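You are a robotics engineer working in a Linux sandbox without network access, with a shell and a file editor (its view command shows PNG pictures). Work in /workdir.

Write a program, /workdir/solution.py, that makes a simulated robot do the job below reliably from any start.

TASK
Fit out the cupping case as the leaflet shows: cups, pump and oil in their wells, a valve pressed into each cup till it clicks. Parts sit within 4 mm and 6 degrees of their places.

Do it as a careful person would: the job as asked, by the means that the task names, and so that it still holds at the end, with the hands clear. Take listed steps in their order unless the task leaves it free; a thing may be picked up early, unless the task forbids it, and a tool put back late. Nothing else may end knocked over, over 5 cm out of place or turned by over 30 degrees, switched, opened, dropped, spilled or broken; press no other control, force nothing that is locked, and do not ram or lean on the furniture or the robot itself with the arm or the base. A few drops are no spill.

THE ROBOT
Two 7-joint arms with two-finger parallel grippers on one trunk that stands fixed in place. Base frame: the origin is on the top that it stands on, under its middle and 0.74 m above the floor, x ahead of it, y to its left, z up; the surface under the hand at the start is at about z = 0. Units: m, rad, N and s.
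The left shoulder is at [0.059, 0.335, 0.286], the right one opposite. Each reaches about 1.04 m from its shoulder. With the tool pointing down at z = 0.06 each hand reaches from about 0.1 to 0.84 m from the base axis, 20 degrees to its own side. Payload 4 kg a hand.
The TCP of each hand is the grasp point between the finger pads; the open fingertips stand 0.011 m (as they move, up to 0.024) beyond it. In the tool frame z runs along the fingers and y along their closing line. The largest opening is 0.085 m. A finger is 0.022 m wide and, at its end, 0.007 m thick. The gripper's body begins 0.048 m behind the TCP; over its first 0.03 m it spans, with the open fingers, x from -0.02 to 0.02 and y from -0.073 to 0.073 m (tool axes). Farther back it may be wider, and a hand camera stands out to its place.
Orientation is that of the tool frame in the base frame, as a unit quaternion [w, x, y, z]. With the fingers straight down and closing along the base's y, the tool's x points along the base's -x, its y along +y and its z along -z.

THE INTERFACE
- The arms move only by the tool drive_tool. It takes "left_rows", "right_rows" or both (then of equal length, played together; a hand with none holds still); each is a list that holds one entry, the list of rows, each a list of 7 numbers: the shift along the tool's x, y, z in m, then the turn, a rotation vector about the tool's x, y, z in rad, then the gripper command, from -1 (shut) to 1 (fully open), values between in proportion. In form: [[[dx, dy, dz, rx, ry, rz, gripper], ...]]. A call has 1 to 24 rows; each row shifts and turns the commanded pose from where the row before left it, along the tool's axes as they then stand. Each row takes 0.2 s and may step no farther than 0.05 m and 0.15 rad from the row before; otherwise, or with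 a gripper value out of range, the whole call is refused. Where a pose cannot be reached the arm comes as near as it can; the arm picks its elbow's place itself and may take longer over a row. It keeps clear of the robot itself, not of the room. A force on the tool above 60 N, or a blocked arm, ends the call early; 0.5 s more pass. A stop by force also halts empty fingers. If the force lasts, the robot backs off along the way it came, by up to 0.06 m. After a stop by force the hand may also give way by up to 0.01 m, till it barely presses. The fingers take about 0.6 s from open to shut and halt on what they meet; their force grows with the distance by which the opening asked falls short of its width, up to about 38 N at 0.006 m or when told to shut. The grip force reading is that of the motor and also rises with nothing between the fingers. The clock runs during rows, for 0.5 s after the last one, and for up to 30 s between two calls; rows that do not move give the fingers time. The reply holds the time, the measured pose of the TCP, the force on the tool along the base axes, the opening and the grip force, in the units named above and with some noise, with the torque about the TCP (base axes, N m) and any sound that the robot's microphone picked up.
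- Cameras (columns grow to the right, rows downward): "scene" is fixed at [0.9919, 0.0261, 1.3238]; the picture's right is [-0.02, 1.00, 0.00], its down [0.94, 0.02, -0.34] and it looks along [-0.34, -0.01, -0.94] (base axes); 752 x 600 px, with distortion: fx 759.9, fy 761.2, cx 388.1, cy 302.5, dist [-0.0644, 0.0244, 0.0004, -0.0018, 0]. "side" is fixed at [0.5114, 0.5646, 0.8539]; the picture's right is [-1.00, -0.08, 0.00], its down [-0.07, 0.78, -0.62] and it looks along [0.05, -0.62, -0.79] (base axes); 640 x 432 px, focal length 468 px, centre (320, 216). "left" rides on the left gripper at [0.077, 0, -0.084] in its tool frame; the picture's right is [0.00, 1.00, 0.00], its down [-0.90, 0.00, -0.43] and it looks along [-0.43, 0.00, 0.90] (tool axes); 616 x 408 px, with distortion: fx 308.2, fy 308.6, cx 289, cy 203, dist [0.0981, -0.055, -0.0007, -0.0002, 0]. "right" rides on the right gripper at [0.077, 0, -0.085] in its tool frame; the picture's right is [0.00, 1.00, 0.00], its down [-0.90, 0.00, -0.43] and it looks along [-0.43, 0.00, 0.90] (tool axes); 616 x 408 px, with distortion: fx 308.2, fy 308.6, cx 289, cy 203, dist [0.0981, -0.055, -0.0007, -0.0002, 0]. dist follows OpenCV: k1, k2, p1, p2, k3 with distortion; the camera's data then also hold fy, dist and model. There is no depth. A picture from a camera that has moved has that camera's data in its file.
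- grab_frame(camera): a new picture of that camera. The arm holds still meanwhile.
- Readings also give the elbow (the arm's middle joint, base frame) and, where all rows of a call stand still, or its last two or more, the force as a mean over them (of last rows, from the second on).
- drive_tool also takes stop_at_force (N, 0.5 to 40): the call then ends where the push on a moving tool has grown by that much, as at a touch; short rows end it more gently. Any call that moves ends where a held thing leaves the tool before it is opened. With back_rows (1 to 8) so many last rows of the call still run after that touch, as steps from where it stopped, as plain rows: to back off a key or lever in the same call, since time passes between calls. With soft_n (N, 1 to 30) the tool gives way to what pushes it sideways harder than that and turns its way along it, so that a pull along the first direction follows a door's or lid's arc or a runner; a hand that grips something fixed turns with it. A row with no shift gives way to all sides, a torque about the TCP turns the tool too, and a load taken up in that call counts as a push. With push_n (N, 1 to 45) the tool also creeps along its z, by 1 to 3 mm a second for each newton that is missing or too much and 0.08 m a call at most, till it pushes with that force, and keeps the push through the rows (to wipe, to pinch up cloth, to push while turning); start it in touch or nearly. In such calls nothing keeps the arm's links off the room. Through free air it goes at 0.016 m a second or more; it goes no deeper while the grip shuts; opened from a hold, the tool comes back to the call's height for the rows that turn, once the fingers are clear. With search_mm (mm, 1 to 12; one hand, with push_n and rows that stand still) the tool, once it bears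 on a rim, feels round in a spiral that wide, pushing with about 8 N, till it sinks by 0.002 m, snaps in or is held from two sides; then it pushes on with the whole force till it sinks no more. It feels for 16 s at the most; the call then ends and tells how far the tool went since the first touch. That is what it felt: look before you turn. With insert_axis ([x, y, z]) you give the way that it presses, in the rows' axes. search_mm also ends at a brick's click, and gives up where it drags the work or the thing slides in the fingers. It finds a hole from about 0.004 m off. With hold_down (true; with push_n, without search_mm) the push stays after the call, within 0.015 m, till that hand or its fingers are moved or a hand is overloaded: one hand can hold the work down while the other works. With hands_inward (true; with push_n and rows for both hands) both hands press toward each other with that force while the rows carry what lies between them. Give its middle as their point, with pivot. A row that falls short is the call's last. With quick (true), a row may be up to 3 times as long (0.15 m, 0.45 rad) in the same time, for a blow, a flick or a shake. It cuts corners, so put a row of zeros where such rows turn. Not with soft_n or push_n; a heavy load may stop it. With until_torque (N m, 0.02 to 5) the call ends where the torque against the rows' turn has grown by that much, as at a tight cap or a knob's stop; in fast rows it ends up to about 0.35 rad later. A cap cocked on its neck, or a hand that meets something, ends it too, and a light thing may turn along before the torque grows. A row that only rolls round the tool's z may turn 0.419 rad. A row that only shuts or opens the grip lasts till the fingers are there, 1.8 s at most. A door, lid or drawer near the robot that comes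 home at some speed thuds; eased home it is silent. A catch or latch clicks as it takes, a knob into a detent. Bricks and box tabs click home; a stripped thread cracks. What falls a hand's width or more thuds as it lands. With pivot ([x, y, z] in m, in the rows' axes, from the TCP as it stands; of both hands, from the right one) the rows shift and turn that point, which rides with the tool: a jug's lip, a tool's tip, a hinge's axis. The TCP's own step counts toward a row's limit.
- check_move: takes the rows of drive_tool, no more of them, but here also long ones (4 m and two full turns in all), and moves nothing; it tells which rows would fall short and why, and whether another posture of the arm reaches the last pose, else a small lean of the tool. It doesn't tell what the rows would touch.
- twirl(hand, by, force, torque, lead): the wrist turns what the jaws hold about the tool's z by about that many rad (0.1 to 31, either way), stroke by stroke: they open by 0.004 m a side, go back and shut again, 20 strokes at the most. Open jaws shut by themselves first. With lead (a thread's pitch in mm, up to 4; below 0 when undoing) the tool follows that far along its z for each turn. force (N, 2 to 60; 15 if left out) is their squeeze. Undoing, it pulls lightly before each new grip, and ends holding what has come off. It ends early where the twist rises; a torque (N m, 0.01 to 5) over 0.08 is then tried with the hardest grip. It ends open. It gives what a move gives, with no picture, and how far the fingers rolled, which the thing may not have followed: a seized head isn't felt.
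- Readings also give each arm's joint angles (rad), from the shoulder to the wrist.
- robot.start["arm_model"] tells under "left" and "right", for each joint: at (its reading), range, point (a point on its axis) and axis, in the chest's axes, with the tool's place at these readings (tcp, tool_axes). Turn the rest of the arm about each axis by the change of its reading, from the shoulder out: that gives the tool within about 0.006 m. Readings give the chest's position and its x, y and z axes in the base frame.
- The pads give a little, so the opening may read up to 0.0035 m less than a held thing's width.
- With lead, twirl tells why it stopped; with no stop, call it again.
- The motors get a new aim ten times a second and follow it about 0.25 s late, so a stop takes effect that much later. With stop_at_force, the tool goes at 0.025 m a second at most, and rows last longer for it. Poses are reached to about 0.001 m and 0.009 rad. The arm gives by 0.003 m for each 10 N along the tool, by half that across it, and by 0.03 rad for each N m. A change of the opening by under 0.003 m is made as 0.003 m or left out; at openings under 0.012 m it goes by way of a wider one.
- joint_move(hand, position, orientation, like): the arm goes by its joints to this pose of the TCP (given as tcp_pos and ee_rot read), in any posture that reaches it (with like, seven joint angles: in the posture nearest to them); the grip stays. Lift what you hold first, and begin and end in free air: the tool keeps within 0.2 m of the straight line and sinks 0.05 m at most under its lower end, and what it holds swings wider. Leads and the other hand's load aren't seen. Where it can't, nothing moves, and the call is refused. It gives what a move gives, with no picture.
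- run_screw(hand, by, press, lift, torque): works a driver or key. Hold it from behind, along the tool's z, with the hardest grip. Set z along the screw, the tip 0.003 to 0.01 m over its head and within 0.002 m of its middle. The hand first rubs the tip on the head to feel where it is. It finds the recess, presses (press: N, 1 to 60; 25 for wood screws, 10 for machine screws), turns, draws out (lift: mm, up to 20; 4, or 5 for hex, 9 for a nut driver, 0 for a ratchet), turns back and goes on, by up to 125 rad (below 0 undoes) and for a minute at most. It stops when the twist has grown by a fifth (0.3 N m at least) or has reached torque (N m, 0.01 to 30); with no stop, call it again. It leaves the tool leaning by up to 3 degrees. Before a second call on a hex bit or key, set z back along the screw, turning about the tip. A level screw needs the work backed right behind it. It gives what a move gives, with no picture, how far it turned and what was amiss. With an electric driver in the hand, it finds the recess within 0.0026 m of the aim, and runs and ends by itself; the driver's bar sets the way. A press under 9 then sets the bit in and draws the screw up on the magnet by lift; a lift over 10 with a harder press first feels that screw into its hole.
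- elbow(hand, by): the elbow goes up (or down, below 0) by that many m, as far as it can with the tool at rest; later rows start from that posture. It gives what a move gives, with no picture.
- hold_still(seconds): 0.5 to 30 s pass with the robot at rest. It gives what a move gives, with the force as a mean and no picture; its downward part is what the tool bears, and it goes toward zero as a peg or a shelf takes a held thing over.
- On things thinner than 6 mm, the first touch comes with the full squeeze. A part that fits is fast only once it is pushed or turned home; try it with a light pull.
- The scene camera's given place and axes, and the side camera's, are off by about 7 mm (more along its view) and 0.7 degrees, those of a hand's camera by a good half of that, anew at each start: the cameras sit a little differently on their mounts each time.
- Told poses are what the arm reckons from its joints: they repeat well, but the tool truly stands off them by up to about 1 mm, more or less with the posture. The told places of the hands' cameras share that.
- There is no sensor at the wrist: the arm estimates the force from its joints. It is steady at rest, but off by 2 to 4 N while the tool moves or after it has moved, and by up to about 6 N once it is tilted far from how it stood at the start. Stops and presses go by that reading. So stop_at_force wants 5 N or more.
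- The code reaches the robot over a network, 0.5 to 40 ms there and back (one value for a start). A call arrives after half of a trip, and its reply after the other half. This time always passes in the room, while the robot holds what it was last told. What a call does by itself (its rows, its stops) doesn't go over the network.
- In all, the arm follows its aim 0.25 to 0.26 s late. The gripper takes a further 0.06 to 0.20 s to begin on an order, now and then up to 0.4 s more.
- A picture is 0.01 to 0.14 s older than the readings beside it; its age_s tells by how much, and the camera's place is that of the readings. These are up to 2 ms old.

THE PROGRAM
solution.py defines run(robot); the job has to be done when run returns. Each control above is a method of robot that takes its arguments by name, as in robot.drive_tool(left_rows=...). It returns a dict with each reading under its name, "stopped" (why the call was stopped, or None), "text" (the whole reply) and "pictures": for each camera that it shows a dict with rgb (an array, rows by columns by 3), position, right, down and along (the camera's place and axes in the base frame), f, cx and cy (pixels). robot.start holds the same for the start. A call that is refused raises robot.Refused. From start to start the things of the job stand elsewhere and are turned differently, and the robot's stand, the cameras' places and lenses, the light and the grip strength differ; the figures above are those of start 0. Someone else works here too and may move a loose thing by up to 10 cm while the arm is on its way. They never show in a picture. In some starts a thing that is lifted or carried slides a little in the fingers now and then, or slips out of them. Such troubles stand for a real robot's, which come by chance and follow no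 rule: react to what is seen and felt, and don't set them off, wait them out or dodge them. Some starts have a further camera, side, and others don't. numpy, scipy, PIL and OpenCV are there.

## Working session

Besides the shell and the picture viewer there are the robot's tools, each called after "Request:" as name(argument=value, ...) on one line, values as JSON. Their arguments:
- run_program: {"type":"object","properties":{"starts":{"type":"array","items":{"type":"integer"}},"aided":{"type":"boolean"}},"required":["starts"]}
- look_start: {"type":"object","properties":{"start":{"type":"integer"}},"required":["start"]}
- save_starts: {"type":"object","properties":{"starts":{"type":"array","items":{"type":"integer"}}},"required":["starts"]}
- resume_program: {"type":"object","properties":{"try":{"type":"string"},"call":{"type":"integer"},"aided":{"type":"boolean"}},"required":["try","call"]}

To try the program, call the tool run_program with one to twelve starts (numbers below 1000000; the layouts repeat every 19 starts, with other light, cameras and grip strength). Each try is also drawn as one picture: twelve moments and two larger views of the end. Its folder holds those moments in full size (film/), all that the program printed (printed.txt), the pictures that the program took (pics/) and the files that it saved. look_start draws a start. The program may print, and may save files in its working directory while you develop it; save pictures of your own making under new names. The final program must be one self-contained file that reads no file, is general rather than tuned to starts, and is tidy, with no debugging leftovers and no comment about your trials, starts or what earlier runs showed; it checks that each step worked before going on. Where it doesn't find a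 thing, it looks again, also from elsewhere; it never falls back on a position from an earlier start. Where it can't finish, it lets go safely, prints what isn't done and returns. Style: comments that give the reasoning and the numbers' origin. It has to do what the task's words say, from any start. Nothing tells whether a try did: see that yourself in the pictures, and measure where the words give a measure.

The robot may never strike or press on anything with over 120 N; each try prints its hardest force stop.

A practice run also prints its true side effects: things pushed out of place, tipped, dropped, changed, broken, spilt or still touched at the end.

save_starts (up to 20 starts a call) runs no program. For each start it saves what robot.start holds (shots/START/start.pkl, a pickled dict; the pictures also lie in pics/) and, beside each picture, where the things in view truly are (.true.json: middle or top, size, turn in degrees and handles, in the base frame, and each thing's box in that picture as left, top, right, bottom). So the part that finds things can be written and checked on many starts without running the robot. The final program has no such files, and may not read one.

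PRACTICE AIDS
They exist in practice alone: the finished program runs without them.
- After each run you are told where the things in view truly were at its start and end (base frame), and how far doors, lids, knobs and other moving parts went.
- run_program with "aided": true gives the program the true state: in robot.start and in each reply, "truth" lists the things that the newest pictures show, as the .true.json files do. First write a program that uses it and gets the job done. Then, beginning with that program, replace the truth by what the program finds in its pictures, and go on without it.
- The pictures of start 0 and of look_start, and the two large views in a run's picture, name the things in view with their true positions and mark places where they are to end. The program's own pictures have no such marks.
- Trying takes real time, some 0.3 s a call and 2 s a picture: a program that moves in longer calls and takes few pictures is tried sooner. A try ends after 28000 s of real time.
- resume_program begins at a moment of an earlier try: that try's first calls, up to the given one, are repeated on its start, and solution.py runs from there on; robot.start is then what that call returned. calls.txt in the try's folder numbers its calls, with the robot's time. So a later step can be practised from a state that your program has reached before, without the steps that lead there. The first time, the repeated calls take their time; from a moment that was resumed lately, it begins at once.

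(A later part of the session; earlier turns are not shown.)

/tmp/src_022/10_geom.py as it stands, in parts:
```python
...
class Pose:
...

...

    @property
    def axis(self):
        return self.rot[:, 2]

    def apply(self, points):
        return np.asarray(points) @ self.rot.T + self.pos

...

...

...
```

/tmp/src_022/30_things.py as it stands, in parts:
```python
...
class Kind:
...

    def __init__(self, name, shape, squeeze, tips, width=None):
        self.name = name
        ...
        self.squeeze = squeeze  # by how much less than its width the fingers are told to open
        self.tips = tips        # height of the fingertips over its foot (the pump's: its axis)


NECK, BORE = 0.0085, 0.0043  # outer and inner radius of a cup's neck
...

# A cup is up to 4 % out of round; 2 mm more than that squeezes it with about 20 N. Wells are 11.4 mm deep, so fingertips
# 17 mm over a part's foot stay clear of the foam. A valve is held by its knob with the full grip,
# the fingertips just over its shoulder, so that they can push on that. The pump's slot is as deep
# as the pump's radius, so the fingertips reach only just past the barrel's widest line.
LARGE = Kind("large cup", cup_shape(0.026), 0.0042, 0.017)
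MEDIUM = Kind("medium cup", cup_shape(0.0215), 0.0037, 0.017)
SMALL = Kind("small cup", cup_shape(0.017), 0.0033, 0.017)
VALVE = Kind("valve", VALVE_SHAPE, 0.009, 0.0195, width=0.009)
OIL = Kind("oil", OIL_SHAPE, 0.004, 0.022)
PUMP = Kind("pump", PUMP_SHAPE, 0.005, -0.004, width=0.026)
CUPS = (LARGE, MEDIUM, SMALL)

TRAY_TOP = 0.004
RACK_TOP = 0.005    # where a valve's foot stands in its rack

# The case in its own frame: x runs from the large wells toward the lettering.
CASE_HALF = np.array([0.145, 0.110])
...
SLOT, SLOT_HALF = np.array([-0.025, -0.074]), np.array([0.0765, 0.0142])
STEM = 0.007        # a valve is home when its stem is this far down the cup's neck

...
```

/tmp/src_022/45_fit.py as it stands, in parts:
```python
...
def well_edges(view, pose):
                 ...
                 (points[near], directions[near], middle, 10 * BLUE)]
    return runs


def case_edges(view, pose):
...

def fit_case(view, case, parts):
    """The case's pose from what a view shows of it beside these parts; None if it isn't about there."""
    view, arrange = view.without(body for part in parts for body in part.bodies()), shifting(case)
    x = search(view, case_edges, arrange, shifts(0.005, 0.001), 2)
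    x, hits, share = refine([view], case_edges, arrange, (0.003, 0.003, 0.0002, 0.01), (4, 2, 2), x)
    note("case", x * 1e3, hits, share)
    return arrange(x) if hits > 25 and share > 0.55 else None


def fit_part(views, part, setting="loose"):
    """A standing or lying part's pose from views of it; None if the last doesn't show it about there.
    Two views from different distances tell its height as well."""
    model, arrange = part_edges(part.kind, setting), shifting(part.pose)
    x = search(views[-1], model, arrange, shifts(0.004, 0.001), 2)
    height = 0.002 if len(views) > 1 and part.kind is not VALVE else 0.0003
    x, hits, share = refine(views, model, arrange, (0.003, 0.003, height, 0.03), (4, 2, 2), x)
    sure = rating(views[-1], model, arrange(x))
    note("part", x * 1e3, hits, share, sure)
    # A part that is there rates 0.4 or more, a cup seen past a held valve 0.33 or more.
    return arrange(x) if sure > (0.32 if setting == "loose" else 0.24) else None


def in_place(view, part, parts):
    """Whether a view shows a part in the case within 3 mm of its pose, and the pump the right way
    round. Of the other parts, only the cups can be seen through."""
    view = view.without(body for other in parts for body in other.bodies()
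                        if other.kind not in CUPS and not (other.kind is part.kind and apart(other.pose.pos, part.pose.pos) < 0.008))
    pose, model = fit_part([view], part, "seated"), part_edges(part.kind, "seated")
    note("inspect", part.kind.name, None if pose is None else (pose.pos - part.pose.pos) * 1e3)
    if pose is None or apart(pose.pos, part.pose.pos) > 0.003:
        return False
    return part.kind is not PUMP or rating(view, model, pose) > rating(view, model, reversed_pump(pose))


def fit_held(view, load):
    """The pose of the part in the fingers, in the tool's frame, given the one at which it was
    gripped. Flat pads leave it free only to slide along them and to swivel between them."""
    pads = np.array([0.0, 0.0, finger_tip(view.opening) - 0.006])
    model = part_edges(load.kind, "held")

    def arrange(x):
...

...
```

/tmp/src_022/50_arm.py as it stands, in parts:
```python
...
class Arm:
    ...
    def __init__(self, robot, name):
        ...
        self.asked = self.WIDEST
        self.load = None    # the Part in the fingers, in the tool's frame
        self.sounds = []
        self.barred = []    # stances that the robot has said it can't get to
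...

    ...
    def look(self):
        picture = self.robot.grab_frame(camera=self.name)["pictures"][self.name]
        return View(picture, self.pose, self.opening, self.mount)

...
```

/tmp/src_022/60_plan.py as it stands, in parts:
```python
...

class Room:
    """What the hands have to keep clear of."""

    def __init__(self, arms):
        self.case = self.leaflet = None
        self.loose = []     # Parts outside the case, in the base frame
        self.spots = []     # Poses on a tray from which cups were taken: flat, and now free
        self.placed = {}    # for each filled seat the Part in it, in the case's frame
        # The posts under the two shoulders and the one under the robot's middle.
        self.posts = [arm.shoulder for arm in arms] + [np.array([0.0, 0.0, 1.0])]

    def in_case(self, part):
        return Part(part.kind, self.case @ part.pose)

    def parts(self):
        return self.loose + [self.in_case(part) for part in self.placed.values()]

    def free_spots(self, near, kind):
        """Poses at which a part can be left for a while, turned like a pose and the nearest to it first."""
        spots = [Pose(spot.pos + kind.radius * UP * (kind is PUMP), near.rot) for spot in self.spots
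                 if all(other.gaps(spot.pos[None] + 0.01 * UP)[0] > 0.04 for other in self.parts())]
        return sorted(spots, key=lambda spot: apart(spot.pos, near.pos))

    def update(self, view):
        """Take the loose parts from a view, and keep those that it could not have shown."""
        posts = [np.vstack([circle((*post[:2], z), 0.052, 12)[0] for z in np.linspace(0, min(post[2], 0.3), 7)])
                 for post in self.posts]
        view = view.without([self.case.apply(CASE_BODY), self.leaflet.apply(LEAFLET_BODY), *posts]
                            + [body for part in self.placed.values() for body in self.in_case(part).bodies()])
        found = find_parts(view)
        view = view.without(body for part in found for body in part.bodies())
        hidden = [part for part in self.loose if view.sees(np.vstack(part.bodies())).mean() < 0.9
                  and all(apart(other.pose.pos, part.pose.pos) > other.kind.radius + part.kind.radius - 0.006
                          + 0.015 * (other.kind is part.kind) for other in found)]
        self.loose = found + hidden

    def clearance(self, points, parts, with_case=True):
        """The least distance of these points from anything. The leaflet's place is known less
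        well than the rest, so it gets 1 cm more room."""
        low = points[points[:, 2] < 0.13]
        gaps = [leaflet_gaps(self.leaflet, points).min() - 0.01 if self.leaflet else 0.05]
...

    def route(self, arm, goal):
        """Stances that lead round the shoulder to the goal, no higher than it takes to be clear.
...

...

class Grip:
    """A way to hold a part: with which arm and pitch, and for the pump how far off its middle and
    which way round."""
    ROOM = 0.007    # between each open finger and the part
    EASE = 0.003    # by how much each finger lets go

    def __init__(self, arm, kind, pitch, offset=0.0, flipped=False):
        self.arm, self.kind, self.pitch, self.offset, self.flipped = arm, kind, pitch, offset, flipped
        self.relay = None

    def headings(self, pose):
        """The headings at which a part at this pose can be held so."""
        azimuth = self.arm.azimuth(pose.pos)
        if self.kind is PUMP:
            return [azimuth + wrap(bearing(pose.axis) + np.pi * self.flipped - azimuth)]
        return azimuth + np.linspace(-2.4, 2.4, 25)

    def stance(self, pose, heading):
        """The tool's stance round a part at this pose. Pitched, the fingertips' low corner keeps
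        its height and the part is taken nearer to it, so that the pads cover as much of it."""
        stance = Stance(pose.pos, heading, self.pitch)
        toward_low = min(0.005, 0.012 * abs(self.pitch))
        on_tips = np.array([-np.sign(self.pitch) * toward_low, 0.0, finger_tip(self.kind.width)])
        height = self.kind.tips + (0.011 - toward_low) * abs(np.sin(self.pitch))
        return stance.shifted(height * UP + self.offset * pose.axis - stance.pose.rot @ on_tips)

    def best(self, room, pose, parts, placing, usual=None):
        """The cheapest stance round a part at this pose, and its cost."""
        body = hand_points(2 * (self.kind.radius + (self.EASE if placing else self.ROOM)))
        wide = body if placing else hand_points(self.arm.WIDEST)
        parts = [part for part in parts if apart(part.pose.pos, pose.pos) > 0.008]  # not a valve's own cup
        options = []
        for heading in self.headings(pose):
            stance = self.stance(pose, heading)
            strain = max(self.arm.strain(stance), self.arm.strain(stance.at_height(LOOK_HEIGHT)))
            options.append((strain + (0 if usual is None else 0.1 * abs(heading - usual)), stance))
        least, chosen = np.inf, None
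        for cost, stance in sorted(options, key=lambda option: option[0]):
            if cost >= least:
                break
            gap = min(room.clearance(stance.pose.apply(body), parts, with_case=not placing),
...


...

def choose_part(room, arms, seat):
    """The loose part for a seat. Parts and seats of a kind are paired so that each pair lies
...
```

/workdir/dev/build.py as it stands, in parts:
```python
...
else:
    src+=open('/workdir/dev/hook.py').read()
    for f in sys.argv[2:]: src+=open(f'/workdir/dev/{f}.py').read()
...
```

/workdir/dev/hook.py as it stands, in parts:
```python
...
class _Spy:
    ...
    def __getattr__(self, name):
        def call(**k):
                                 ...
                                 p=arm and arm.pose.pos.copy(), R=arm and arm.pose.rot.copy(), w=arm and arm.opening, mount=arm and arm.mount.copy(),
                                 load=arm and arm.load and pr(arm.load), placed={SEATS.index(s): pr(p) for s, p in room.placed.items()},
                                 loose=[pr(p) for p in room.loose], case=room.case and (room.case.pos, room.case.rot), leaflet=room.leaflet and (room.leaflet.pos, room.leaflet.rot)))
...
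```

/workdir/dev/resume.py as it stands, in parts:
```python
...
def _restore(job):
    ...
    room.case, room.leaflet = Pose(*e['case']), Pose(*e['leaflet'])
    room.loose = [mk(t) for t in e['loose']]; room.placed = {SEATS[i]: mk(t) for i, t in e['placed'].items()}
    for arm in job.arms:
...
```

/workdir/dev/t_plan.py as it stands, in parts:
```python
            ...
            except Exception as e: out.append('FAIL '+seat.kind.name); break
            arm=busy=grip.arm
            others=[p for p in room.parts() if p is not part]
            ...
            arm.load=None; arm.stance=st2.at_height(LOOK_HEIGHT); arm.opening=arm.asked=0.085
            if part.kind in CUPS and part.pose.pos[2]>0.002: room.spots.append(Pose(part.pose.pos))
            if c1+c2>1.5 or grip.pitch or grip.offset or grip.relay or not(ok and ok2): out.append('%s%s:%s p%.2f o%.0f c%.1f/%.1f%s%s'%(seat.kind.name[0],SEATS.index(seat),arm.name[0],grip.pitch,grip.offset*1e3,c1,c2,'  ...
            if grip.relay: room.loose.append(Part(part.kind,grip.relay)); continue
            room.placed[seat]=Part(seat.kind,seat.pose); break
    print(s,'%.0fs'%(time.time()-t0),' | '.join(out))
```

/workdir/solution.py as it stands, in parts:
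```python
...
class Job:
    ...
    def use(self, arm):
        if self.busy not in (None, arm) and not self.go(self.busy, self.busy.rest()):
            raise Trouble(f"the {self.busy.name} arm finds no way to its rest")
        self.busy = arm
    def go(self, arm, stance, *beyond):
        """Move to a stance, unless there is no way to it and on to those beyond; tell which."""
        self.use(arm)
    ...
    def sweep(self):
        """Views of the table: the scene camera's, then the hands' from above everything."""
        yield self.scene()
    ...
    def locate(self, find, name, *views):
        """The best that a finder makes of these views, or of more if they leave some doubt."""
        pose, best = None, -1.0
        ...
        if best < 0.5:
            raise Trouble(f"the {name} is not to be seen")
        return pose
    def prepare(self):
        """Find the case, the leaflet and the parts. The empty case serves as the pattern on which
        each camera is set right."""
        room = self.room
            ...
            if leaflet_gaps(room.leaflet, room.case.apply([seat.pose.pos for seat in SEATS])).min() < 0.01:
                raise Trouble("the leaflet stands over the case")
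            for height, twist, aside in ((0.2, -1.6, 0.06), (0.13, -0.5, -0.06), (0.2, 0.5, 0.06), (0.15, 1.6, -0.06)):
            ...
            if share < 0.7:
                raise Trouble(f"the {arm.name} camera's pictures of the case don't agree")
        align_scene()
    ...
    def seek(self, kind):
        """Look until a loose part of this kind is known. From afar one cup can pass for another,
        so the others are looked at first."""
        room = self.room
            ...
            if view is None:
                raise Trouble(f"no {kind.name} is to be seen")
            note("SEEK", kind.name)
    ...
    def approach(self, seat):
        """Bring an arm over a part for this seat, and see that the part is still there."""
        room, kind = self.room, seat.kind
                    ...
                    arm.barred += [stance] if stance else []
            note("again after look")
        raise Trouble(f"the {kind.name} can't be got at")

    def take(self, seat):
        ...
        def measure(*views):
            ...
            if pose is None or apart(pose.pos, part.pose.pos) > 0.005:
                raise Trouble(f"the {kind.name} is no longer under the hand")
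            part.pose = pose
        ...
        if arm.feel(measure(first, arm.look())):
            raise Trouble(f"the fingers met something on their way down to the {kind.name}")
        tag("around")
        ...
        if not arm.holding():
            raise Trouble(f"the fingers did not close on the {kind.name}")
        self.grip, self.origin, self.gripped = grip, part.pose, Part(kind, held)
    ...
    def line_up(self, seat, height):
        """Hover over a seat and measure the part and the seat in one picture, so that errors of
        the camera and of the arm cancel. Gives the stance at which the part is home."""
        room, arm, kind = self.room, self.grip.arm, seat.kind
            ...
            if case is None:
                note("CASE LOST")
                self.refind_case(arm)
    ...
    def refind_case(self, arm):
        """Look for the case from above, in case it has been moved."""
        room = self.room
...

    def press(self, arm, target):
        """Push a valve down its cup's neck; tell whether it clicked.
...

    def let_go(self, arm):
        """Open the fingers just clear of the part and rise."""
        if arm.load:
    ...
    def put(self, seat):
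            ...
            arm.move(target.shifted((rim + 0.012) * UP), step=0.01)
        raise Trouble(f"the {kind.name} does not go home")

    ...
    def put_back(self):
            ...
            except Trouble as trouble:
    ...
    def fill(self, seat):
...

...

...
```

```bash
cd /workdir && python3 - <<'EOF'
def sub(p,pairs):
    s=open(p).read()
    for a,b in pairs:
        assert s.count(a)==1,(p,a,s.count(a))
        s=s.replace(a,b)
    open(p,'w').write(s)
def cut(p,a,b,new):
    s=open(p).read(); i=s.index(a); j=s.index(b,i) if b else len(s)
    open(p,'w').write(s[:i]+new+s[j:])

sub('src/10_geom.py',[('''    def apply(self, points):''','''    @property
    def lying(self):
        return abs(self.rot[2, 2]) < 0.5

    def apply(self, points):''')])

sub('src/30_things.py',[
('def __init__(self, name, shape, squeeze, tips, width=None):','def __init__(self, name, shape, squeeze, tips, slack, width=None):'),
("""        self.tips = tips        # height of the fingertips over its foot (the pump's: its axis)
""","""        self.tips = tips        # height of the fingertips over its foot (the pump's: its axis)
        self.slack = slack      # how far it may slide in the fingers and still be held well
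"""),
])
cut('src/30_things.py','# A cup is up to 4 %','CUPS = ','''# A cup is up to 4 % out of round; 2 mm more than that squeezes it with about 20 N. Wells are
# 11.4 mm deep, so fingertips 17 mm over a part's foot stay clear of the foam. A valve is held by
# its knob with the full grip, the fingertips just over its shoulder, so that they can push on that.
# The fingertips reach 8 mm past the pump's widest line, which is 5 mm short of the tray.
LARGE = Kind("large cup", cup_shape(0.026), 0.0042, 0.017, 0.007)
MEDIUM = Kind("medium cup", cup_shape(0.0215), 0.0037, 0.017, 0.007)
SMALL = Kind("small cup", cup_shape(0.017), 0.0033, 0.017, 0.007)
VALVE = Kind("valve", VALVE_SHAPE, 0.009, 0.0195, 0.003, width=0.009)
OIL = Kind("oil", OIL_SHAPE, 0.004, 0.022, 0.007)
PUMP = Kind("pump", PUMP_SHAPE, 0.005, -0.008, 0.007, width=0.026)
''')
sub('src/30_things.py',[
("TRAY_TOP = 0.004\n","TRAY_TOP, TRAY_RIM = 0.004, 0.012\n"),
("RACK_TOP = 0.005    # where a valve's foot stands in its rack\n","""RACK_TOP = 0.005    # where a valve's foot stands in its rack
CHOCKS = -0.027, 0.023  # beyond these places on its axis the pump lies between chocks as high as the rim
"""),
("STEM = 0.007 ","SPARE = np.array([0.105, -0.062, FOAM_TOP])     # plain foam, where the lettering is\nSTEM = 0.007 "),
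])

cut('src/45_fit.py','def fit_case(',None,'''def fit_case(view, case, parts):
    """The case's pose from what a view shows of it beside these parts; None if it isn't about there.
    Few edges may fit a wrong place as well, so a jump is believed only if it fits clearly better."""
    view, arrange = view.without(body for part in parts for body in part.bodies()), shifting(case)
    still, moved = (refine([view], case_edges, arrange, (0.003, 0.003, 0.0002, 0.01), (4, 2, 2), x)
                    for x in (None, search(view, case_edges, arrange, shifts(0.005, 0.001), 2)))
    x, hits, share = moved if moved[1] > 1.3 * still[1] + 3 else still
    note("case", x * 1e3, hits, share)
    return arrange(x) if hits > 25 and share > 0.55 else None


def fit_part(views, part, setting="loose"):
    """A standing or lying part's pose from views of it; None if the last doesn't show it about there.
    Two views from different distances tell its height as well, and so does the pump's length."""
    model, arrange = part_edges(part.kind, setting), shifting(part.pose)
    x = search(views[-1], model, arrange, shifts(0.004, 0.001), 2)
    height = 0.004 if part.kind is PUMP else 0.002 if len(views) > 1 and part.kind is not VALVE else 0.0003
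    x, hits, share = refine(views, model, arrange, (0.003, 0.003, height, 0.03), (4, 2, 2), x)
    sure = rating(views[-1], model, arrange(x))
    note("part", x * 1e3, hits, share, sure)
    # A part that is there rates 0.4 or more, a cup seen past a held valve 0.33 or more.
    return arrange(x) if sure > (0.32 if setting == "loose" else 0.24) else None


def fit_held(view, load, setting):
    """The pose of the part in the fingers, in the tool's frame, given the one at which it was
    gripped, and how far it has slid. Flat pads leave it free only to slide along them and to
    swivel between them."""
    pads = np.array([0.0, 0.0, finger_tip(view.opening) - 0.006])
    model = part_edges(load.kind, setting)

    def arrange(x):
        rot = turn((0.0, x[3], x[4]))
        return view.tool @ Pose(pads + x[:3] + rot @ (load.pose.pos - pads), rot @ load.pose.rot)

    x, hits, share = refine([view], model, arrange, (0.0007, 0.001, 0.0003, 0.008, 0.01), (4, 2, 2))
    note("held", x * 1e3, hits, share)
    # Down by more than 5 mm, a valve's knob would be out of the pads.
    sinks = np.linspace(-0.001, 0.005, 7) if load.kind is VALVE else np.linspace(-0.006, 0.015, 15)
    for swivel in (0.25, 1.0):
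        if share < (0.8 if swivel < 1 else 0.45):
            options = grid(np.linspace(-0.006, 0.006, 9), [x[1]], sinks, np.arange(-swivel, swivel + 0.01, 0.05), [0.0])
            slid = refine([view], model, arrange, (0.003, 0.001, sinks[-1] / 3, 0.15, 0.01), (4, 3, 2, 2),
                          search(view, model, arrange, options, 3))
            note("  slid", slid[0] * 1e3, *slid[1:])
            # One view tells depth poorly, so a slide is believed only if it fits clearly better.
            if slid[1] > 1.15 * hits + 3 and slid[2] > share + 0.1:
                x, hits, share = slid
    # A swivel counts by what it does 3 cm from the pads.
    return view.tool.inverse() @ arrange(x), np.linalg.norm((x[0], x[2], 0.03 * x[3]))
''')

sub('src/50_arm.py',[
("        self.load = None    # the Part in the fingers, in the tool's frame\n","        self.load = None    # the Part in the fingers, in the tool's frame\n"),
])

cut('src/60_plan.py','class Room:','    def route(','''class Room:
    """What the hands have to keep clear of."""

    def __init__(self, arms):
        self.case = self.leaflet = None
        self.loose = []     # Parts that are yet to be seated, in the base frame
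        self.spots = []     # places on a tray from which cups were taken, so known to be flat
        self.placed = []    # the seats that are filled
        # The posts under the two shoulders and the one under the robot's middle.
        self.posts = [arm.shoulder for arm in arms] + [np.array([0.0, 0.0, 1.0])]

    def in_case(self, seat):
        return Part(seat.kind, self.case @ seat.pose)

    def on_case(self, pose):
        return (np.abs(self.case.local(pose.pos)[:2]) < CASE_HALF).all()

    def parts(self):
        return self.loose + [self.in_case(seat) for seat in self.placed]

    def free_spots(self, kind, near):
        """Poses at which a part can be left for a while, turned like the pose that they should be near."""
        spots = sorted(self.spots, key=lambda spot: apart(spot, near.pos))
        spots += [] if kind is PUMP else [self.case.apply(SPARE)]   # the pump would roll off
        return [Pose(spot + kind.radius * UP * near.lying, near.rot) for spot in spots
                if all(other.gaps(spot[None] + 0.01 * UP)[0] > kind.radius + 0.01 for other in self.parts())]

    def past(self, view, part, *more):
        """A view without the pixels in which other parts may hide this one. Cups are seen through."""
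        return view.without(body for other in self.parts() + list(more) for body in other.bodies()
                            if other.kind not in CUPS and np.linalg.norm(other.pose.pos - part.pose.pos) > 0.008)

    def update(self, view):
        """Take the loose parts from a view, and keep those that it could not have shown."""
        posts = [np.vstack([circle((*post[:2], z), 0.052, 12)[0] for z in np.linspace(0, min(post[2], 0.3), 7)])
                 for post in self.posts]
        view = view.without([self.case.apply(CASE_BODY), self.leaflet.apply(LEAFLET_BODY), *posts]
                            + [body for seat in self.placed for body in self.in_case(seat).bodies()])
        found = find_parts(view)
        view = view.without(body for part in found for body in part.bodies())
        hidden = [part for part in self.loose if view.sees(np.vstack(part.bodies())).mean() < 0.9
                  and all(apart(other.pose.pos, part.pose.pos) > other.kind.radius + part.kind.radius - 0.006
                          + 0.015 * (other.kind is part.kind) for other in found)]
        self.loose = found + hidden

    def clearance(self, points, parts, with_case=True):
        """The least distance of these points from anything. The leaflet's place is known less
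        well than the rest, so it gets 1 cm more room."""
        low = points[points[:, 2] < 0.13]
        gaps = [leaflet_gaps(self.leaflet, points).min() - 0.01 if self.leaflet else 0.05]
        gaps += [corner_gap(np.hypot(*(points - post)[:, :2].T) - 0.046, points[:, 2] - post[2] - 0.05).min()
                 for post in self.posts if apart(post, points[0]) < 0.3]
        if len(low):
            gaps += [part.gaps(low).min() for part in parts if apart(part.pose.pos, low[0]) < 0.22]
            if with_case:
                gaps.append(case_gaps(self.case, low).min())
        return min(gaps)

''')

cut('src/60_plan.py','class Grip:','def choose_part','''class Grip:
    """A way for an arm to hold a part."""
    ROOM = 0.007    # between each open finger and the part
    EASE = 0.003    # by how much each finger lets go

    def __init__(self, arm, part, pitch, tips, along=0.0, flipped=False):
        """The fingertips end at a height (tips) over the part's pose; on a lying part, some way
        along its axis and with the camera to either end. Pitched, their low corner keeps that height
        and the part is taken nearer to it, so that the pads cover as much of it."""
        stance = Stance(part.pose.pos, bearing(part.pose.axis) + np.pi * flipped, pitch)
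        toward_low = min(0.005, 0.012 * abs(pitch))
        on_tips = np.array([-np.sign(pitch) * toward_low, 0.0, finger_tip(part.kind.width)])
        height = tips + (0.011 - toward_low) * abs(np.sin(pitch))
        stance = stance.shifted(height * UP + along * part.pose.axis - stance.pose.rot @ on_tips)
        self.arm, self.kind, self.pitch = arm, part.kind, pitch
        self.load = Part(part.kind, stance.pose.inverse() @ part.pose)  # in the tool's frame
        self.relay = None   # where to leave the part, if this grip can't seat it

    def stance(self, pose, heading):
        """The tool's stance when the part is at this pose. Round a standing part it may have any
        heading; a lying one sets the heading but for whole turns."""
        x, y, z = self.load.pose.axis
        if pose.lying:
            stance = Stance(pose.pos, heading + wrap(bearing(pose.axis) + np.arctan2(y, x) - heading), np.arctan(z / x))
        else:
            stance = Stance(pose.pos, heading, np.arctan2(x, -z))
        return stance.shifted(-stance.pose.rot @ self.load.pose.pos)

    def best(self, room, pose, parts, placing, usual=None):
        """The cheapest stance round a part at this pose, and its cost."""
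        body = hand_points(2 * (self.kind.radius + (self.EASE if placing else self.ROOM)))
        wide = body if placing else hand_points(self.arm.WIDEST)
        parts = [part for part in parts if apart(part.pose.pos, pose.pos) > 0.008]  # not a valve's own cup
        options = []
        for twist in [0.0] if pose.lying else np.linspace(-2.4, 2.4, 25):
            stance = self.stance(pose, self.arm.azimuth(pose.pos) + twist)
            strain = max(self.arm.strain(stance), self.arm.strain(stance.at_height(LOOK_HEIGHT)))
            options.append((strain + (0 if usual is None else 0.1 * abs(stance.heading - usual)), stance))
        least, chosen = np.inf, None
        for cost, stance in sorted(options, key=lambda option: option[0]):
            if cost >= least:
                break
            gap = min(room.clearance(stance.pose.apply(body), parts, with_case=not room.on_case(pose)),
                      room.clearance(stance.at_height(LOOK_HEIGHT).pose.apply(wide), []) - 0.011,
                      stance.pose.apply(HAND_BODY)[:, 2].min() - CASE_TOP)
            cost += 4 * max(0, 1 - gap / 0.014) ** 2 if gap > 0.001 else np.inf
            if cost < least:
                least, chosen = cost, stance
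        return least, chosen


def grips(room, arm, part):
    """The ways for an arm to hold a part, each with its cost."""
    kind = part.kind
    if kind is not PUMP:
        return [(3 * abs(pitch), Grip(arm, part, pitch, kind.tips))
                for pitch in (0.0, 0.12, 0.24, 0.36, -0.12, -0.24, -0.36, -0.46)]
    ways = []
    for along, pitch, flipped in itertools.product((0.0, 0.008, -0.012, 0.022, -0.024, 0.034, -0.036),
                                                   (0.0, 0.13, -0.13), (False, True)):
        # Fingers are 11 mm wide to each side, and keep 3 mm from the chocks or stay above them.
        ground = FOAM_TOP if room.on_case(part.pose) else 0.0 if CHOCKS[0] + 0.014 < along < CHOCKS[1] - 0.014 else TRAY_RIM
        tips = max(kind.tips, ground + 0.001 - part.pose.pos[2])
        ways.append((5 * abs(pitch) + 20 * abs(along) + 400 * (tips - kind.tips), Grip(arm, part, pitch, tips, along, flipped)))
    return ways


def choose_grip(room, arms, busy, part, seat):
    """The grip that best suits both taking the part and seating it, and the stance for taking it.
    If none suits both, it is one for bringing the part to a free spot, to be taken anew there.
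    A valve is pressed only with upright fingers. Changing arms costs a little, so that one arm
    does a run of parts."""
    others = [other for other in room.parts() if other is not part]
    goal = room.case @ seat.pose
    ways = sorted(((cost + 0.5 * (arm is not busy), grip) for arm in arms for cost, grip in grips(room, arm, part)),
                  key=lambda way: way[0])
    for relay in [None] + room.free_spots(part.kind, goal):
        least, chosen = np.inf, None
        for cost, grip in ways:
            if cost < least and (relay or part.kind is not VALVE or grip.pitch == 0):
                taking, stance = grip.best(room, part.pose, others, False)
                if cost + taking < least:
                    cost += taking + grip.best(room, relay or goal, others, True)[0]
                    if cost < least:
                        least, chosen, grip.relay = cost, (grip, stance), relay
        if chosen:
            return chosen
    return None, None


''')
EOF
sed -i 's/CHOCKS\[0\] + 0.014 < along < CHOCKS\[1\] - 0.014/CHOCKS[0] + 0.014 <= along <= CHOCKS[1] - 0.014/' src/60_plan.py
cat > src/70_job.py <<'EOF'
# ----------------------------------------------------------------------------------------------
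# The job
# ----------------------------------------------------------------------------------------------

class Job:
    # Where to aim on each further go at a well or a neck, along the tool's x and y: about one
    # play's width to each side. Along x the held part's place is known least well.
    NUDGES = 0.0013 * np.array([(0, 0, 0), (0, 0, 0), (1, 0, 0), (-1, 0, 0), (0, 1, 0), (0, -1, 0), (2, 0, 0), (-2, 0, 0)])

    def __init__(self, robot):
        self.robot = robot
        self.arms = [Arm(robot, "right"), Arm(robot, "left")]
        self.room = Room(self.arms)
        self.busy = None                # the one arm that is away from its rest
        self.scene_mount = np.zeros(6)
        self.sweeps = 6                 # how often the whole table may still be searched
        self.grip = None                # how the part in hand is held
        self.origin = None              # the pose at which it was taken
        self.gripped = None             # that Part in the tool's frame, as the fingers closed on it

    # ---- Looking ----

    def use(self, arm):
        if self.busy not in (None, arm) and not self.go(self.busy, self.busy.rest()):
            raise Trouble(f"the {self.busy.name} arm finds no way to its rest")
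        self.busy = arm

    def go(self, arm, stance, *beyond):
        """Move to a stance, unless there is no way to it and on to those beyond; tell which."""
        self.use(arm)
        if arm.load is None and arm.asked < arm.WIDEST:
            arm.grip(arm.WIDEST)
        way = self.room.route(arm, stance)
        if way is None or not arm.can_follow(way + list(beyond)):
            note("barred", arm.name, stance.pos, stance.heading - arm.azimuth(stance.pos), stance.pitch, way is None)
            return False
        arm.move(*way)
        return True

    def scene(self):
        self.use(None)
        return View(self.robot.grab_frame(camera="scene")["pictures"]["scene"], mount=self.scene_mount)

    def look_at(self, point, height, twist=0.0, arms=None):
        """A hand's view of a point, or None. The nearer arm looks, or the one that is out already."""
        for arm in arms or sorted(self.arms, key=lambda arm: apart(arm.shoulder, point) - 0.2 * (arm is self.busy)):
            for _ in range(4):
                stance = self.room.vantage(arm, point, height, twist)
                if stance is None:
                    break
                if self.go(arm, stance):
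                    return arm.look()
                arm.barred.append(stance)
        return None

    def sweep(self):
        """Views of the table: the scene camera's, then the hands' from above everything."""
        yield self.scene()
        self.sweeps -= 1
        for arm in self.arms if self.sweeps >= 0 else []:
            for reach, azimuth in ((0.35, 0.2), (0.35, -0.5), (0.35, -1.2), (0.55, -0.8), (0.55, -0.3), (0.55, 0.2)):
                azimuth *= arm.side
                if self.go(arm, Stance(arm.shoulder + reach * level(azimuth), azimuth).at_height(HIGH)):
                    yield arm.look()

    def locate(self, find, name, *views):
        """The best that a finder makes of these views, or of more if they leave some doubt."""
        pose, best = None, -1.0
        for view in filter(None, itertools.chain(views, self.sweep())):
            pose, best = max((pose, best), find(view), key=lambda result: result[1])
            note("locate", name, best, pose.pos)
            if best > 0.6:
                break
        if best < 0.5:
            raise Trouble(f"the {name} is not to be seen")
        return pose

    def prepare(self):
        """Find the case, the leaflet and the parts. The empty case serves as the pattern on which
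        each camera is set right."""
        room = self.room
        for arm in self.arms:
            arm.unfold()
        scene = self.scene()
        room.case = from_afar = self.locate(find_case, "case", scene)

        def align_scene():
            if apart(room.case.pos, from_afar.pos) < 0.04:   # else it was moved meanwhile
                self.scene_mount[:3] = room.case.pos - from_afar.pos
                scene.remount(self.scene_mount)

        for arm in self.arms[::-1]:
            for _ in range(3):
                views = [self.look_at(room.case.pos, HIGH, arms=[arm])]
                room.case = self.locate(find_case, "case", views[0])
                if room.leaflet is None:
                    align_scene()
                    room.leaflet = self.locate(find_leaflet, "leaflet", scene, views[0])
                if leaflet_gaps(room.leaflet, room.case.apply([seat.pose.pos for seat in SEATS])).min() < 0.01:
                    raise Trouble("the leaflet stands over the case")
                for height, twist, aside in ((0.2, -1.6, 0.06), (0.13, -0.5, -0.06), (0.2, 0.5, 0.06), (0.15, 1.6, -0.06)):
                    views.append(self.look_at(room.case.apply((aside, 0, 0)), height, twist, [arm]))
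                mount, case, share = calibrate(list(filter(None, views)), room.case)
                if share > 0.7:
                    arm.mount, room.case = mount, case
                    break
            else:
                raise Trouble(f"the {arm.name} camera's pictures of the case don't agree")
        align_scene()
        room.update(scene)

    def seek(self, kind):
        """Look until a loose part of this kind is known. From afar one cup can pass for another,
        so the others are looked at first."""
        room = self.room

        def views():
            yield self.scene()
            for part in [part for part in room.loose if part.kind in CUPS and kind in CUPS]:
                yield self.look_at(part.pose.pos, 0.16)
            yield from self.sweep()

        more = filter(None, views())
        while not any(part.kind is kind for part in room.loose):
            view = next(more, None)
            if view is None:
                raise Trouble(f"no {kind.name} is to be seen")
            note("SEEK", kind.name)
            room.update(view)

    def refind_case(self, arm):
        """Look for the case from above, in case it has been moved."""
        room = self.room
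        view = self.look_at(room.case.pos, HIGH, arms=[arm])
        if view:
            view = view.without(Part(arm.load.kind, arm.pose @ arm.load.pose).bodies())
            case, sure = find_case(view)
            if sure > 0.4:
                room.case = fit_case(view, case, [Part(seat.kind, case @ seat.pose) for seat in room.placed]) or room.case

    # ---- Taking ----

    def approach(self, seat):
        """Bring an arm over a part for this seat, and see that the part is still there."""
        room, kind, looks = self.room, seat.kind, 0
        while looks < 6:
            self.seek(kind)
            part = choose_part(room, self.arms, seat)
            grip, stance = choose_grip(room, self.arms, self.busy, part, seat)
            if grip and not self.go(grip.arm, stance.at_height(LOOK_HEIGHT), stance):
                grip.arm.barred.append(stance)
                looks += 0.1
                continue
            tag("look")
            # If no grip suits, what stands in the way may have been seen amiss from afar.
            view = grip.arm.look() if grip else self.look_at(part.pose.pos, 0.16)
            looks += 1
            if not room.on_case(part.pose):     # update() doesn't search the case
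                room.loose.remove(part)
            if view:
                room.update(view)
            for seen in room.loose if grip else []:
                if seen.kind is kind and apart(seen.pose.pos, part.pose.pos) < 0.02 and seen.pose.axis @ part.pose.axis > 0.97:
                    stance = grip.best(room, seen.pose, room.parts(), False, grip.arm.stance.heading)[1]
                    if stance and grip.arm.can_follow([stance.at_height(LOOK_HEIGHT), stance]):
                        return seen, grip, stance, view
                    grip.arm.barred += [stance] if stance else []
            note("again after look", grip is not None)
        raise Trouble(f"the {kind.name} can't be got at")

    def take(self, seat):
        room, kind = self.room, seat.kind
        part, grip, stance, first = self.approach(seat)
        arm, on_case = grip.arm, room.on_case(part.pose)
        room.loose.remove(part)     # if this fails, the next look tells where it is

        def measure(*views):
            pose = fit_part([room.past(view, part) for view in views], part, "seated" if on_case else "loose")
            if pose is None or apart(pose.pos, part.pose.pos) > 0.005:
                raise Trouble(f"the {kind.name} is no longer under the hand")
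            part.pose = pose
            return grip.stance(pose, stance.heading)

        note("grip", arm.name, grip.pitch, grip.load.pose.pos, "twist", stance.heading - arm.azimuth(stance.pos))
        arm.grip(2 * (kind.radius + grip.ROOM))
        above = stance.shifted(((kind.radius if part.pose.lying else kind.top) - kind.tips + 0.012) * UP)
        arm.move(above.at_height(max(LOOK_HEIGHT, above.pos[2])), above)
        tag("above")
        if arm.feel(measure(first, arm.look())):
            raise Trouble(f"the fingers met something on their way down to the {kind.name}")
        tag("around")
        arm.move(measure(first, arm.look()))
        arm.grip(kind.width - kind.squeeze)
        grip.load.pose.pos = arm.pose.local(part.pose.pos) * (1, 0, 1)  # the fingers centre it
        arm.load = grip.load
        self.grip, self.origin, self.gripped = grip, part.pose, Part(kind, arm.load.pose)
        note("gripped", arm.opening, arm.grip_force)
        if not arm.holding():
            raise Trouble(f"the fingers did not close on the {kind.name}")
        if kind in CUPS and abs(part.pose.pos[2] - TRAY_TOP) < 0.002:
            room.spots.append(np.array([*part.pose.pos[:2], TRAY_TOP]))
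        arm.move(arm.stance.shifted(0.03 * UP), step=0.015)
        tag("lifted")
        self.check_hold(arm.look(), on_case)

    def check_hold(self, view, over_case, strict=True):
        """Measure how the part lies in the fingers. A valve is pushed by the fingertips, which set it
        along the tool, so of one that is held well only the tip counts."""
        load = self.grip.load
        pose, slide = fit_held(view, self.gripped, "held" if over_case else "loose")
        firm = slide < load.kind.slack
        load.pose = Pose(pose.pos, self.gripped.pose.rot) if firm and load.kind is VALVE else pose
        if strict and not firm:
            raise Trouble(f"the {load.kind.name} has slid in the fingers")

    # ---- Setting down ----

    def hover(self, goal, height):
        """Bring the held part over a goal; tell whether there was a way."""
        room, arm = self.room, self.grip.arm
        for _ in range(25):
            stance = self.grip.best(room, goal, room.parts(), True, arm.stance.heading)[1]
            if stance is None:
                break
            if self.go(arm, stance.shifted(height * UP), stance):
                return True
            arm.barred.append(stance)
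        return False

    def line_up(self, seat, height):
        """Hover over a seat and measure the part and the seat in one picture, so that errors of
        the camera and of the arm cancel. Gives the stance at which the part is home."""
        room, arm, kind = self.room, self.grip.arm, seat.kind
        for _ in range(3):
            expected = room.case @ seat.pose
            beside = room.case @ Pose((0, -0.032, 0)) @ seat.pose    # the pump would hide its slot
            if not (kind is PUMP and self.hover(beside, height) or self.hover(expected, height)):
                raise Trouble(f"the {kind.name}'s place is out of reach")
            tag("over")
            view = arm.look()
            self.check_hold(view, True)
            held, goal = Part(kind, arm.pose @ arm.load.pose), None
            if kind is VALVE:
                cup = room.in_case(SEATS[SEATS.index(seat) - len(CUP_WELLS)])
                foot = fit_part([room.past(view, cup, held)], cup, "seated")
                goal = foot and Pose(foot.apply((0, 0, cup.kind.top - STEM)))
            else:
                case = fit_case(view, room.case, room.parts() + [held])
                if case:
                    room.case, goal = case, case @ seat.pose
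            if goal is None:
                note("CASE LOST")
                self.refind_case(arm)
            elif apart(goal.pos, expected.pos) < 0.006:
                return self.grip.stance(goal, arm.stance.heading)
        raise Trouble(f"the {kind.name}'s place is not to be seen")

    def lower(self, arm, target, ground=FOAM_TOP):
        """Lower the held part till it bears, or till the fingertips reach the ground beside it, as
        they do when the pump is half way down its slot. Tell whether it got that far."""
        lowest = ground + finger_tip(arm.opening) + 0.001
        touched = arm.feel(target.at_height(max(target.pos[2] - 0.0015, lowest)), 0.003)
        note("lowered", touched, (arm.pose.pos - target.pos) * 1e3, arm.force)
        return arm.pose.pos[2] < max(target.pos[2], lowest) + 0.003

@PRESS@
    def let_go(self, arm):
        """Open the fingers just clear of the part and rise."""
        if arm.load:
            arm.grip(max(arm.opening, 2 * arm.load.kind.radius) + 2 * Grip.EASE)
            arm.load = None
        arm.move(arm.stance.at_height(max(LOOK_HEIGHT, min(arm.stance.pos[2] + 0.03, HIGH))), step=0.02)
        arm.grip(arm.WIDEST)

    def set_down(self, pose):
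        """Leave the held part at a free place; tell whether there was a way to it."""
        arm, on_case = self.grip.arm, self.room.on_case(pose)
        if not self.hover(pose, 0.025):
            return False
        tag("relay")
        self.check_hold(arm.look(), on_case, strict=False)
        target = self.grip.stance(pose, arm.stance.heading)
        arm.move(target.shifted(0.012 * UP))
        self.lower(arm, target, FOAM_TOP if on_case else 0.0)
        self.room.loose.append(Part(arm.load.kind, pose))
        self.let_go(arm)
        return True

    def put(self, seat):
        arm, kind = self.grip.arm, seat.kind
        rim = STEM if kind is VALVE else FOAM_TOP - WELL_FLOOR
        for nudge in self.NUDGES:
            target = self.line_up(seat, rim + 0.012)
            target = target.shifted(target.pose.rot @ nudge)
            arm.move(target.shifted((rim + 0.003) * UP))
            if (self.press if kind is VALVE else self.lower)(arm, target):
                self.let_go(arm)
                self.room.placed.append(seat)
                tag("placed")
                return self.inspect([seat], arm.look())
            note("NOT IN")
            arm.move(target.shifted((rim + 0.012) * UP), step=0.01)
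        raise Trouble(f"the {kind.name} does not go home")

    # ---- Checking and recovering ----

    def inspect(self, seats, *views):
        """Count these seats as empty again unless one of several views shows the part in its place.
        A part that is seen close by counts as loose."""
        room, seen = self.room, {}
        middle = np.mean([seat.pose.pos for seat in seats], 0)
        more = (self.look_at(room.case.apply(middle), height, twist) for height, twist in ((0.2, 0.0), (0.16, 1.2), (0.16, -1.2)))
        for view in filter(None, itertools.chain(views, more)):
            room.case = fit_case(view, room.case, room.parts()) or room.case
            note_placed(room, seats[0])
            for seat in list(seats):
                part = room.in_case(seat)
                pose = fit_part([room.past(view, part)], part, "seated")
                note("inspect", part.kind.name, pose and (pose.pos - part.pose.pos) * 1e3)
                # The fit is good to about 2 mm; a pump with one end on the foam lies 4 mm high.
                if pose and apart(pose.pos, part.pose.pos) < 0.0035 and pose.pos[2] < part.pose.pos[2] + 0.0025:
                    seats = [other for other in seats if other is not seat]
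                elif pose:
                    seen[seat] = Part(seat.kind, pose)
            if not seats:
                return
            note("DOUBT", [SEATS.index(seat) for seat in seats])
        room.placed = [seat for seat in room.placed if seat not in seats]
        room.loose += [seen[seat] for seat in seats if seat in seen and seat.kind is not VALVE]

    def recover(self):
        """Get the hand empty and clear, and see how things stand now. A part that is still held goes
        back where it was taken, a valve rather to a flat spot than into its narrow hole."""
        arm = self.busy
        if arm is None:
            return
        tag("trouble")
        if arm.load and arm.holding():
            spots = self.room.free_spots(arm.load.kind, self.origin)
            try:
                arm.move(arm.stance.shifted(0.015 * UP))
                if not any(map(self.set_down, spots + [self.origin] if arm.load.kind is VALVE else [self.origin] + spots)):
                    arm.feel(arm.stance.at_height(0.03))
            except Trouble as trouble:
                note("PUT BACK FAILED", trouble)
                if arm.load and arm.holding():
                    arm.feel(arm.stance.at_height(0.03))
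        self.let_go(arm)
        self.room.update(arm.look())

    def fill(self, seat):
        for _ in range(8):
            try:
                note("==", SEATS.index(seat), seat.kind.name)
                self.take(seat)
                if not self.grip.relay:
                    self.put(seat)
                elif not self.set_down(self.grip.relay):
                    raise Trouble("the free spot is out of reach")
                if seat in self.room.placed:
                    return
            except Trouble as trouble:
                note("TROUBLE", trouble)
                print(f"Retrying: {trouble}.")
                self.recover()
        raise Trouble(f"a {seat.kind.name} could not be brought to its place")

    def run(self):
        self.prepare()
        for _ in range(3):
            for seat in SEATS:
                if seat not in self.room.placed:
                    self.fill(seat)
            tag("audit")
            self.inspect(SEATS[len(CUP_WELLS):])    # a valve in its place vouches for its cup
            if len(self.room.placed) == len(SEATS):
                return

    def withdraw(self):
        """Leave the hands open and away from everything."""
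        if self.busy and self.busy.stance.pos[2] < LOOK_HEIGHT:
            self.let_go(self.busy)
        self.use(None)


def run(robot):
    job = Job(robot)
    for step in (job.run, job.withdraw):
        try:
            step()
        except (Trouble, robot.Refused) as trouble:
            print(f"Stopped: {trouble}.")
    missing = [seat.kind.name for seat in SEATS if seat not in job.room.placed]
    print("Not in place: " + ", ".join(missing) if missing else "The case is fitted out.")
EOF
python3 - <<'EOF'
s=open('/tmp/src_022/70_job.py').read()
press=s[s.index('    def press(self'):s.index('    def let_go(')]
p='/workdir/src/70_job.py'; t=open(p).read().replace('@PRESS@\n',press); open(p,'w').write(t)
def sub(p,pairs):
    s=open(p).read()
    for a,b in pairs:
        assert a in s,(p,a)
        s=s.replace(a,b)
    open(p,'w').write(s)
sub('/workdir/dev/hook.py',[("{SEATS.index(s): pr(p) for s, p in room.placed.items()}","{SEATS.index(s): pr(s) for s in room.placed}")])
sub('/workdir/dev/resume.py',[("{SEATS[i]: mk(t) for i, t in e['placed'].items()}","[SEATS[i] for i in e['placed']]")])
sub('/workdir/dev/watch.py',[("def fit_held(view, load):\n    r = _fh(view, load);","def fit_held(view, load, setting):\n    rr = _fh(view, load, setting); r = rr[0];"),("[2]))))\n    return r\n","[2]))), 'slide %.1f' % (rr[1] * 1e3))\n    return rr\n")])
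sub('/workdir/dev/t_plan.py',[("room.spots.append(Pose(part.pose.pos))","room.spots.append(part.pose.pos)"),("room.placed[seat]=Part(seat.kind,seat.pose)","room.placed.append(seat)"),("grip.offset*1e3","grip.load.pose.pos[0]*1e3"),(" or grip.offset "," or part.kind is PUMP "),("            arm=busy=grip.arm","            if grip is None: out.append('FAIL '+seat.kind.name); break\n            arm=busy=grip.arm")])
EOF
cd /workdir; python3 dev/t_plan.py 0 1 2 4 5 6 7 8 9 10 11 12 13 14 15 16 17 18 | sed 's/[ls][0-9]:[rl] p[-0-9.]* o[-0-9]* c[0-9./]* | //g'
```

```text
0 3s p13:r p-0.13 o-11 c0.0/1.2
1 2s p13:r p-0.13 o-11 c0.0/1.1
2 2s noleaf | p13:l p0.00 o0 c0.0/2.3
4 2s p13:r p-0.13 o-11 c0.0/1.0
5 2s noleaf | p13:r p-0.13 o-11 c0.0/1.0
6 1s noleaf | p13:l p-0.13 o-11 c0.0/1.0
7 1s p13:r p-0.13 o-11 c0.0/1.1
8 2s noleaf | p13:l p-0.13 o-11 c0.0/1.3
9 2s v9:r p0.00 o0 c2.1/0.0 | p13:r p0.13 o33 c1.3/0.5
10 2s noleaf | p13:l p0.00 o0 c0.0/2.0
11 2s p13:l p-0.13 o-7 c0.4/2.0
12 2s v8:r p-0.36 o12 c0.0/0.0 RELAY | p13:r p0.00 o-8 c0.8/2.0
13 2s p13:r p-0.13 o-11 c0.0/1.5
14 2s noleaf | p13:l p-0.13 o-11 c0.0/1.0
15 2s p13:r p-0.13 o-11 c0.0/1.0
16 2s p13:r p-0.13 o-11 c0.0/1.0
17 2s p13:r p-0.13 o-7 c0.9/1.7
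18 2s p13:r p-0.13 o-11 c0.0/1.0
```

```bash
cd /workdir && ls && ls src dev && wc -l src/* && cat dev/build.py
```

```text
dev
pics
runs
shots
solution.py
src
start0
tab.py
v
dev:
aided.py
build.py
cam0.py
casefit.py
drops.py
hook.py
lg.py
lib.py
mont.py
mot.py
mot2.py
mounts.pkl
press.py
resume.py
slides.py
sum.py
t1.py
t_cal.py
t_case.py
t_det.py
t_fit.py
t_held.py
t_plan.py
t_pump.py
t_shape.py
t_shape2.py
watch.py
xp.py

src:
00_head.py
10_geom.py
20_view.py
30_things.py
40_find.py
45_fit.py
47_parts.py
50_arm.py
60_plan.py
70_job.py
    9 src/00_head.py
   78 src/10_geom.py
  256 src/20_view.py
  120 src/30_things.py
   79 src/40_find.py
  125 src/45_fit.py
   70 src/47_parts.py
  207 src/50_arm.py
  198 src/60_plan.py
  418 src/70_job.py
 1560 total
import sys,glob,re
mode=sys.argv[1]
src="\n\n".join(open(f).read().rstrip()+"\n" for f in sorted(glob.glob('/workdir/src/*.py')))
if mode=='final':
    src="".join(l for l in src.splitlines(True) if not re.match(r'\s*(note|note_placed|tag)\(',l))
else:
    src+=open('/workdir/dev/hook.py').read()
    for f in sys.argv[2:]: src+=open(f'/workdir/dev/{f}.py').read()
compile(src,'solution.py','exec')
open('/workdir/solution.py','w').write(src);print(len(src.splitlines()),'lines')
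```

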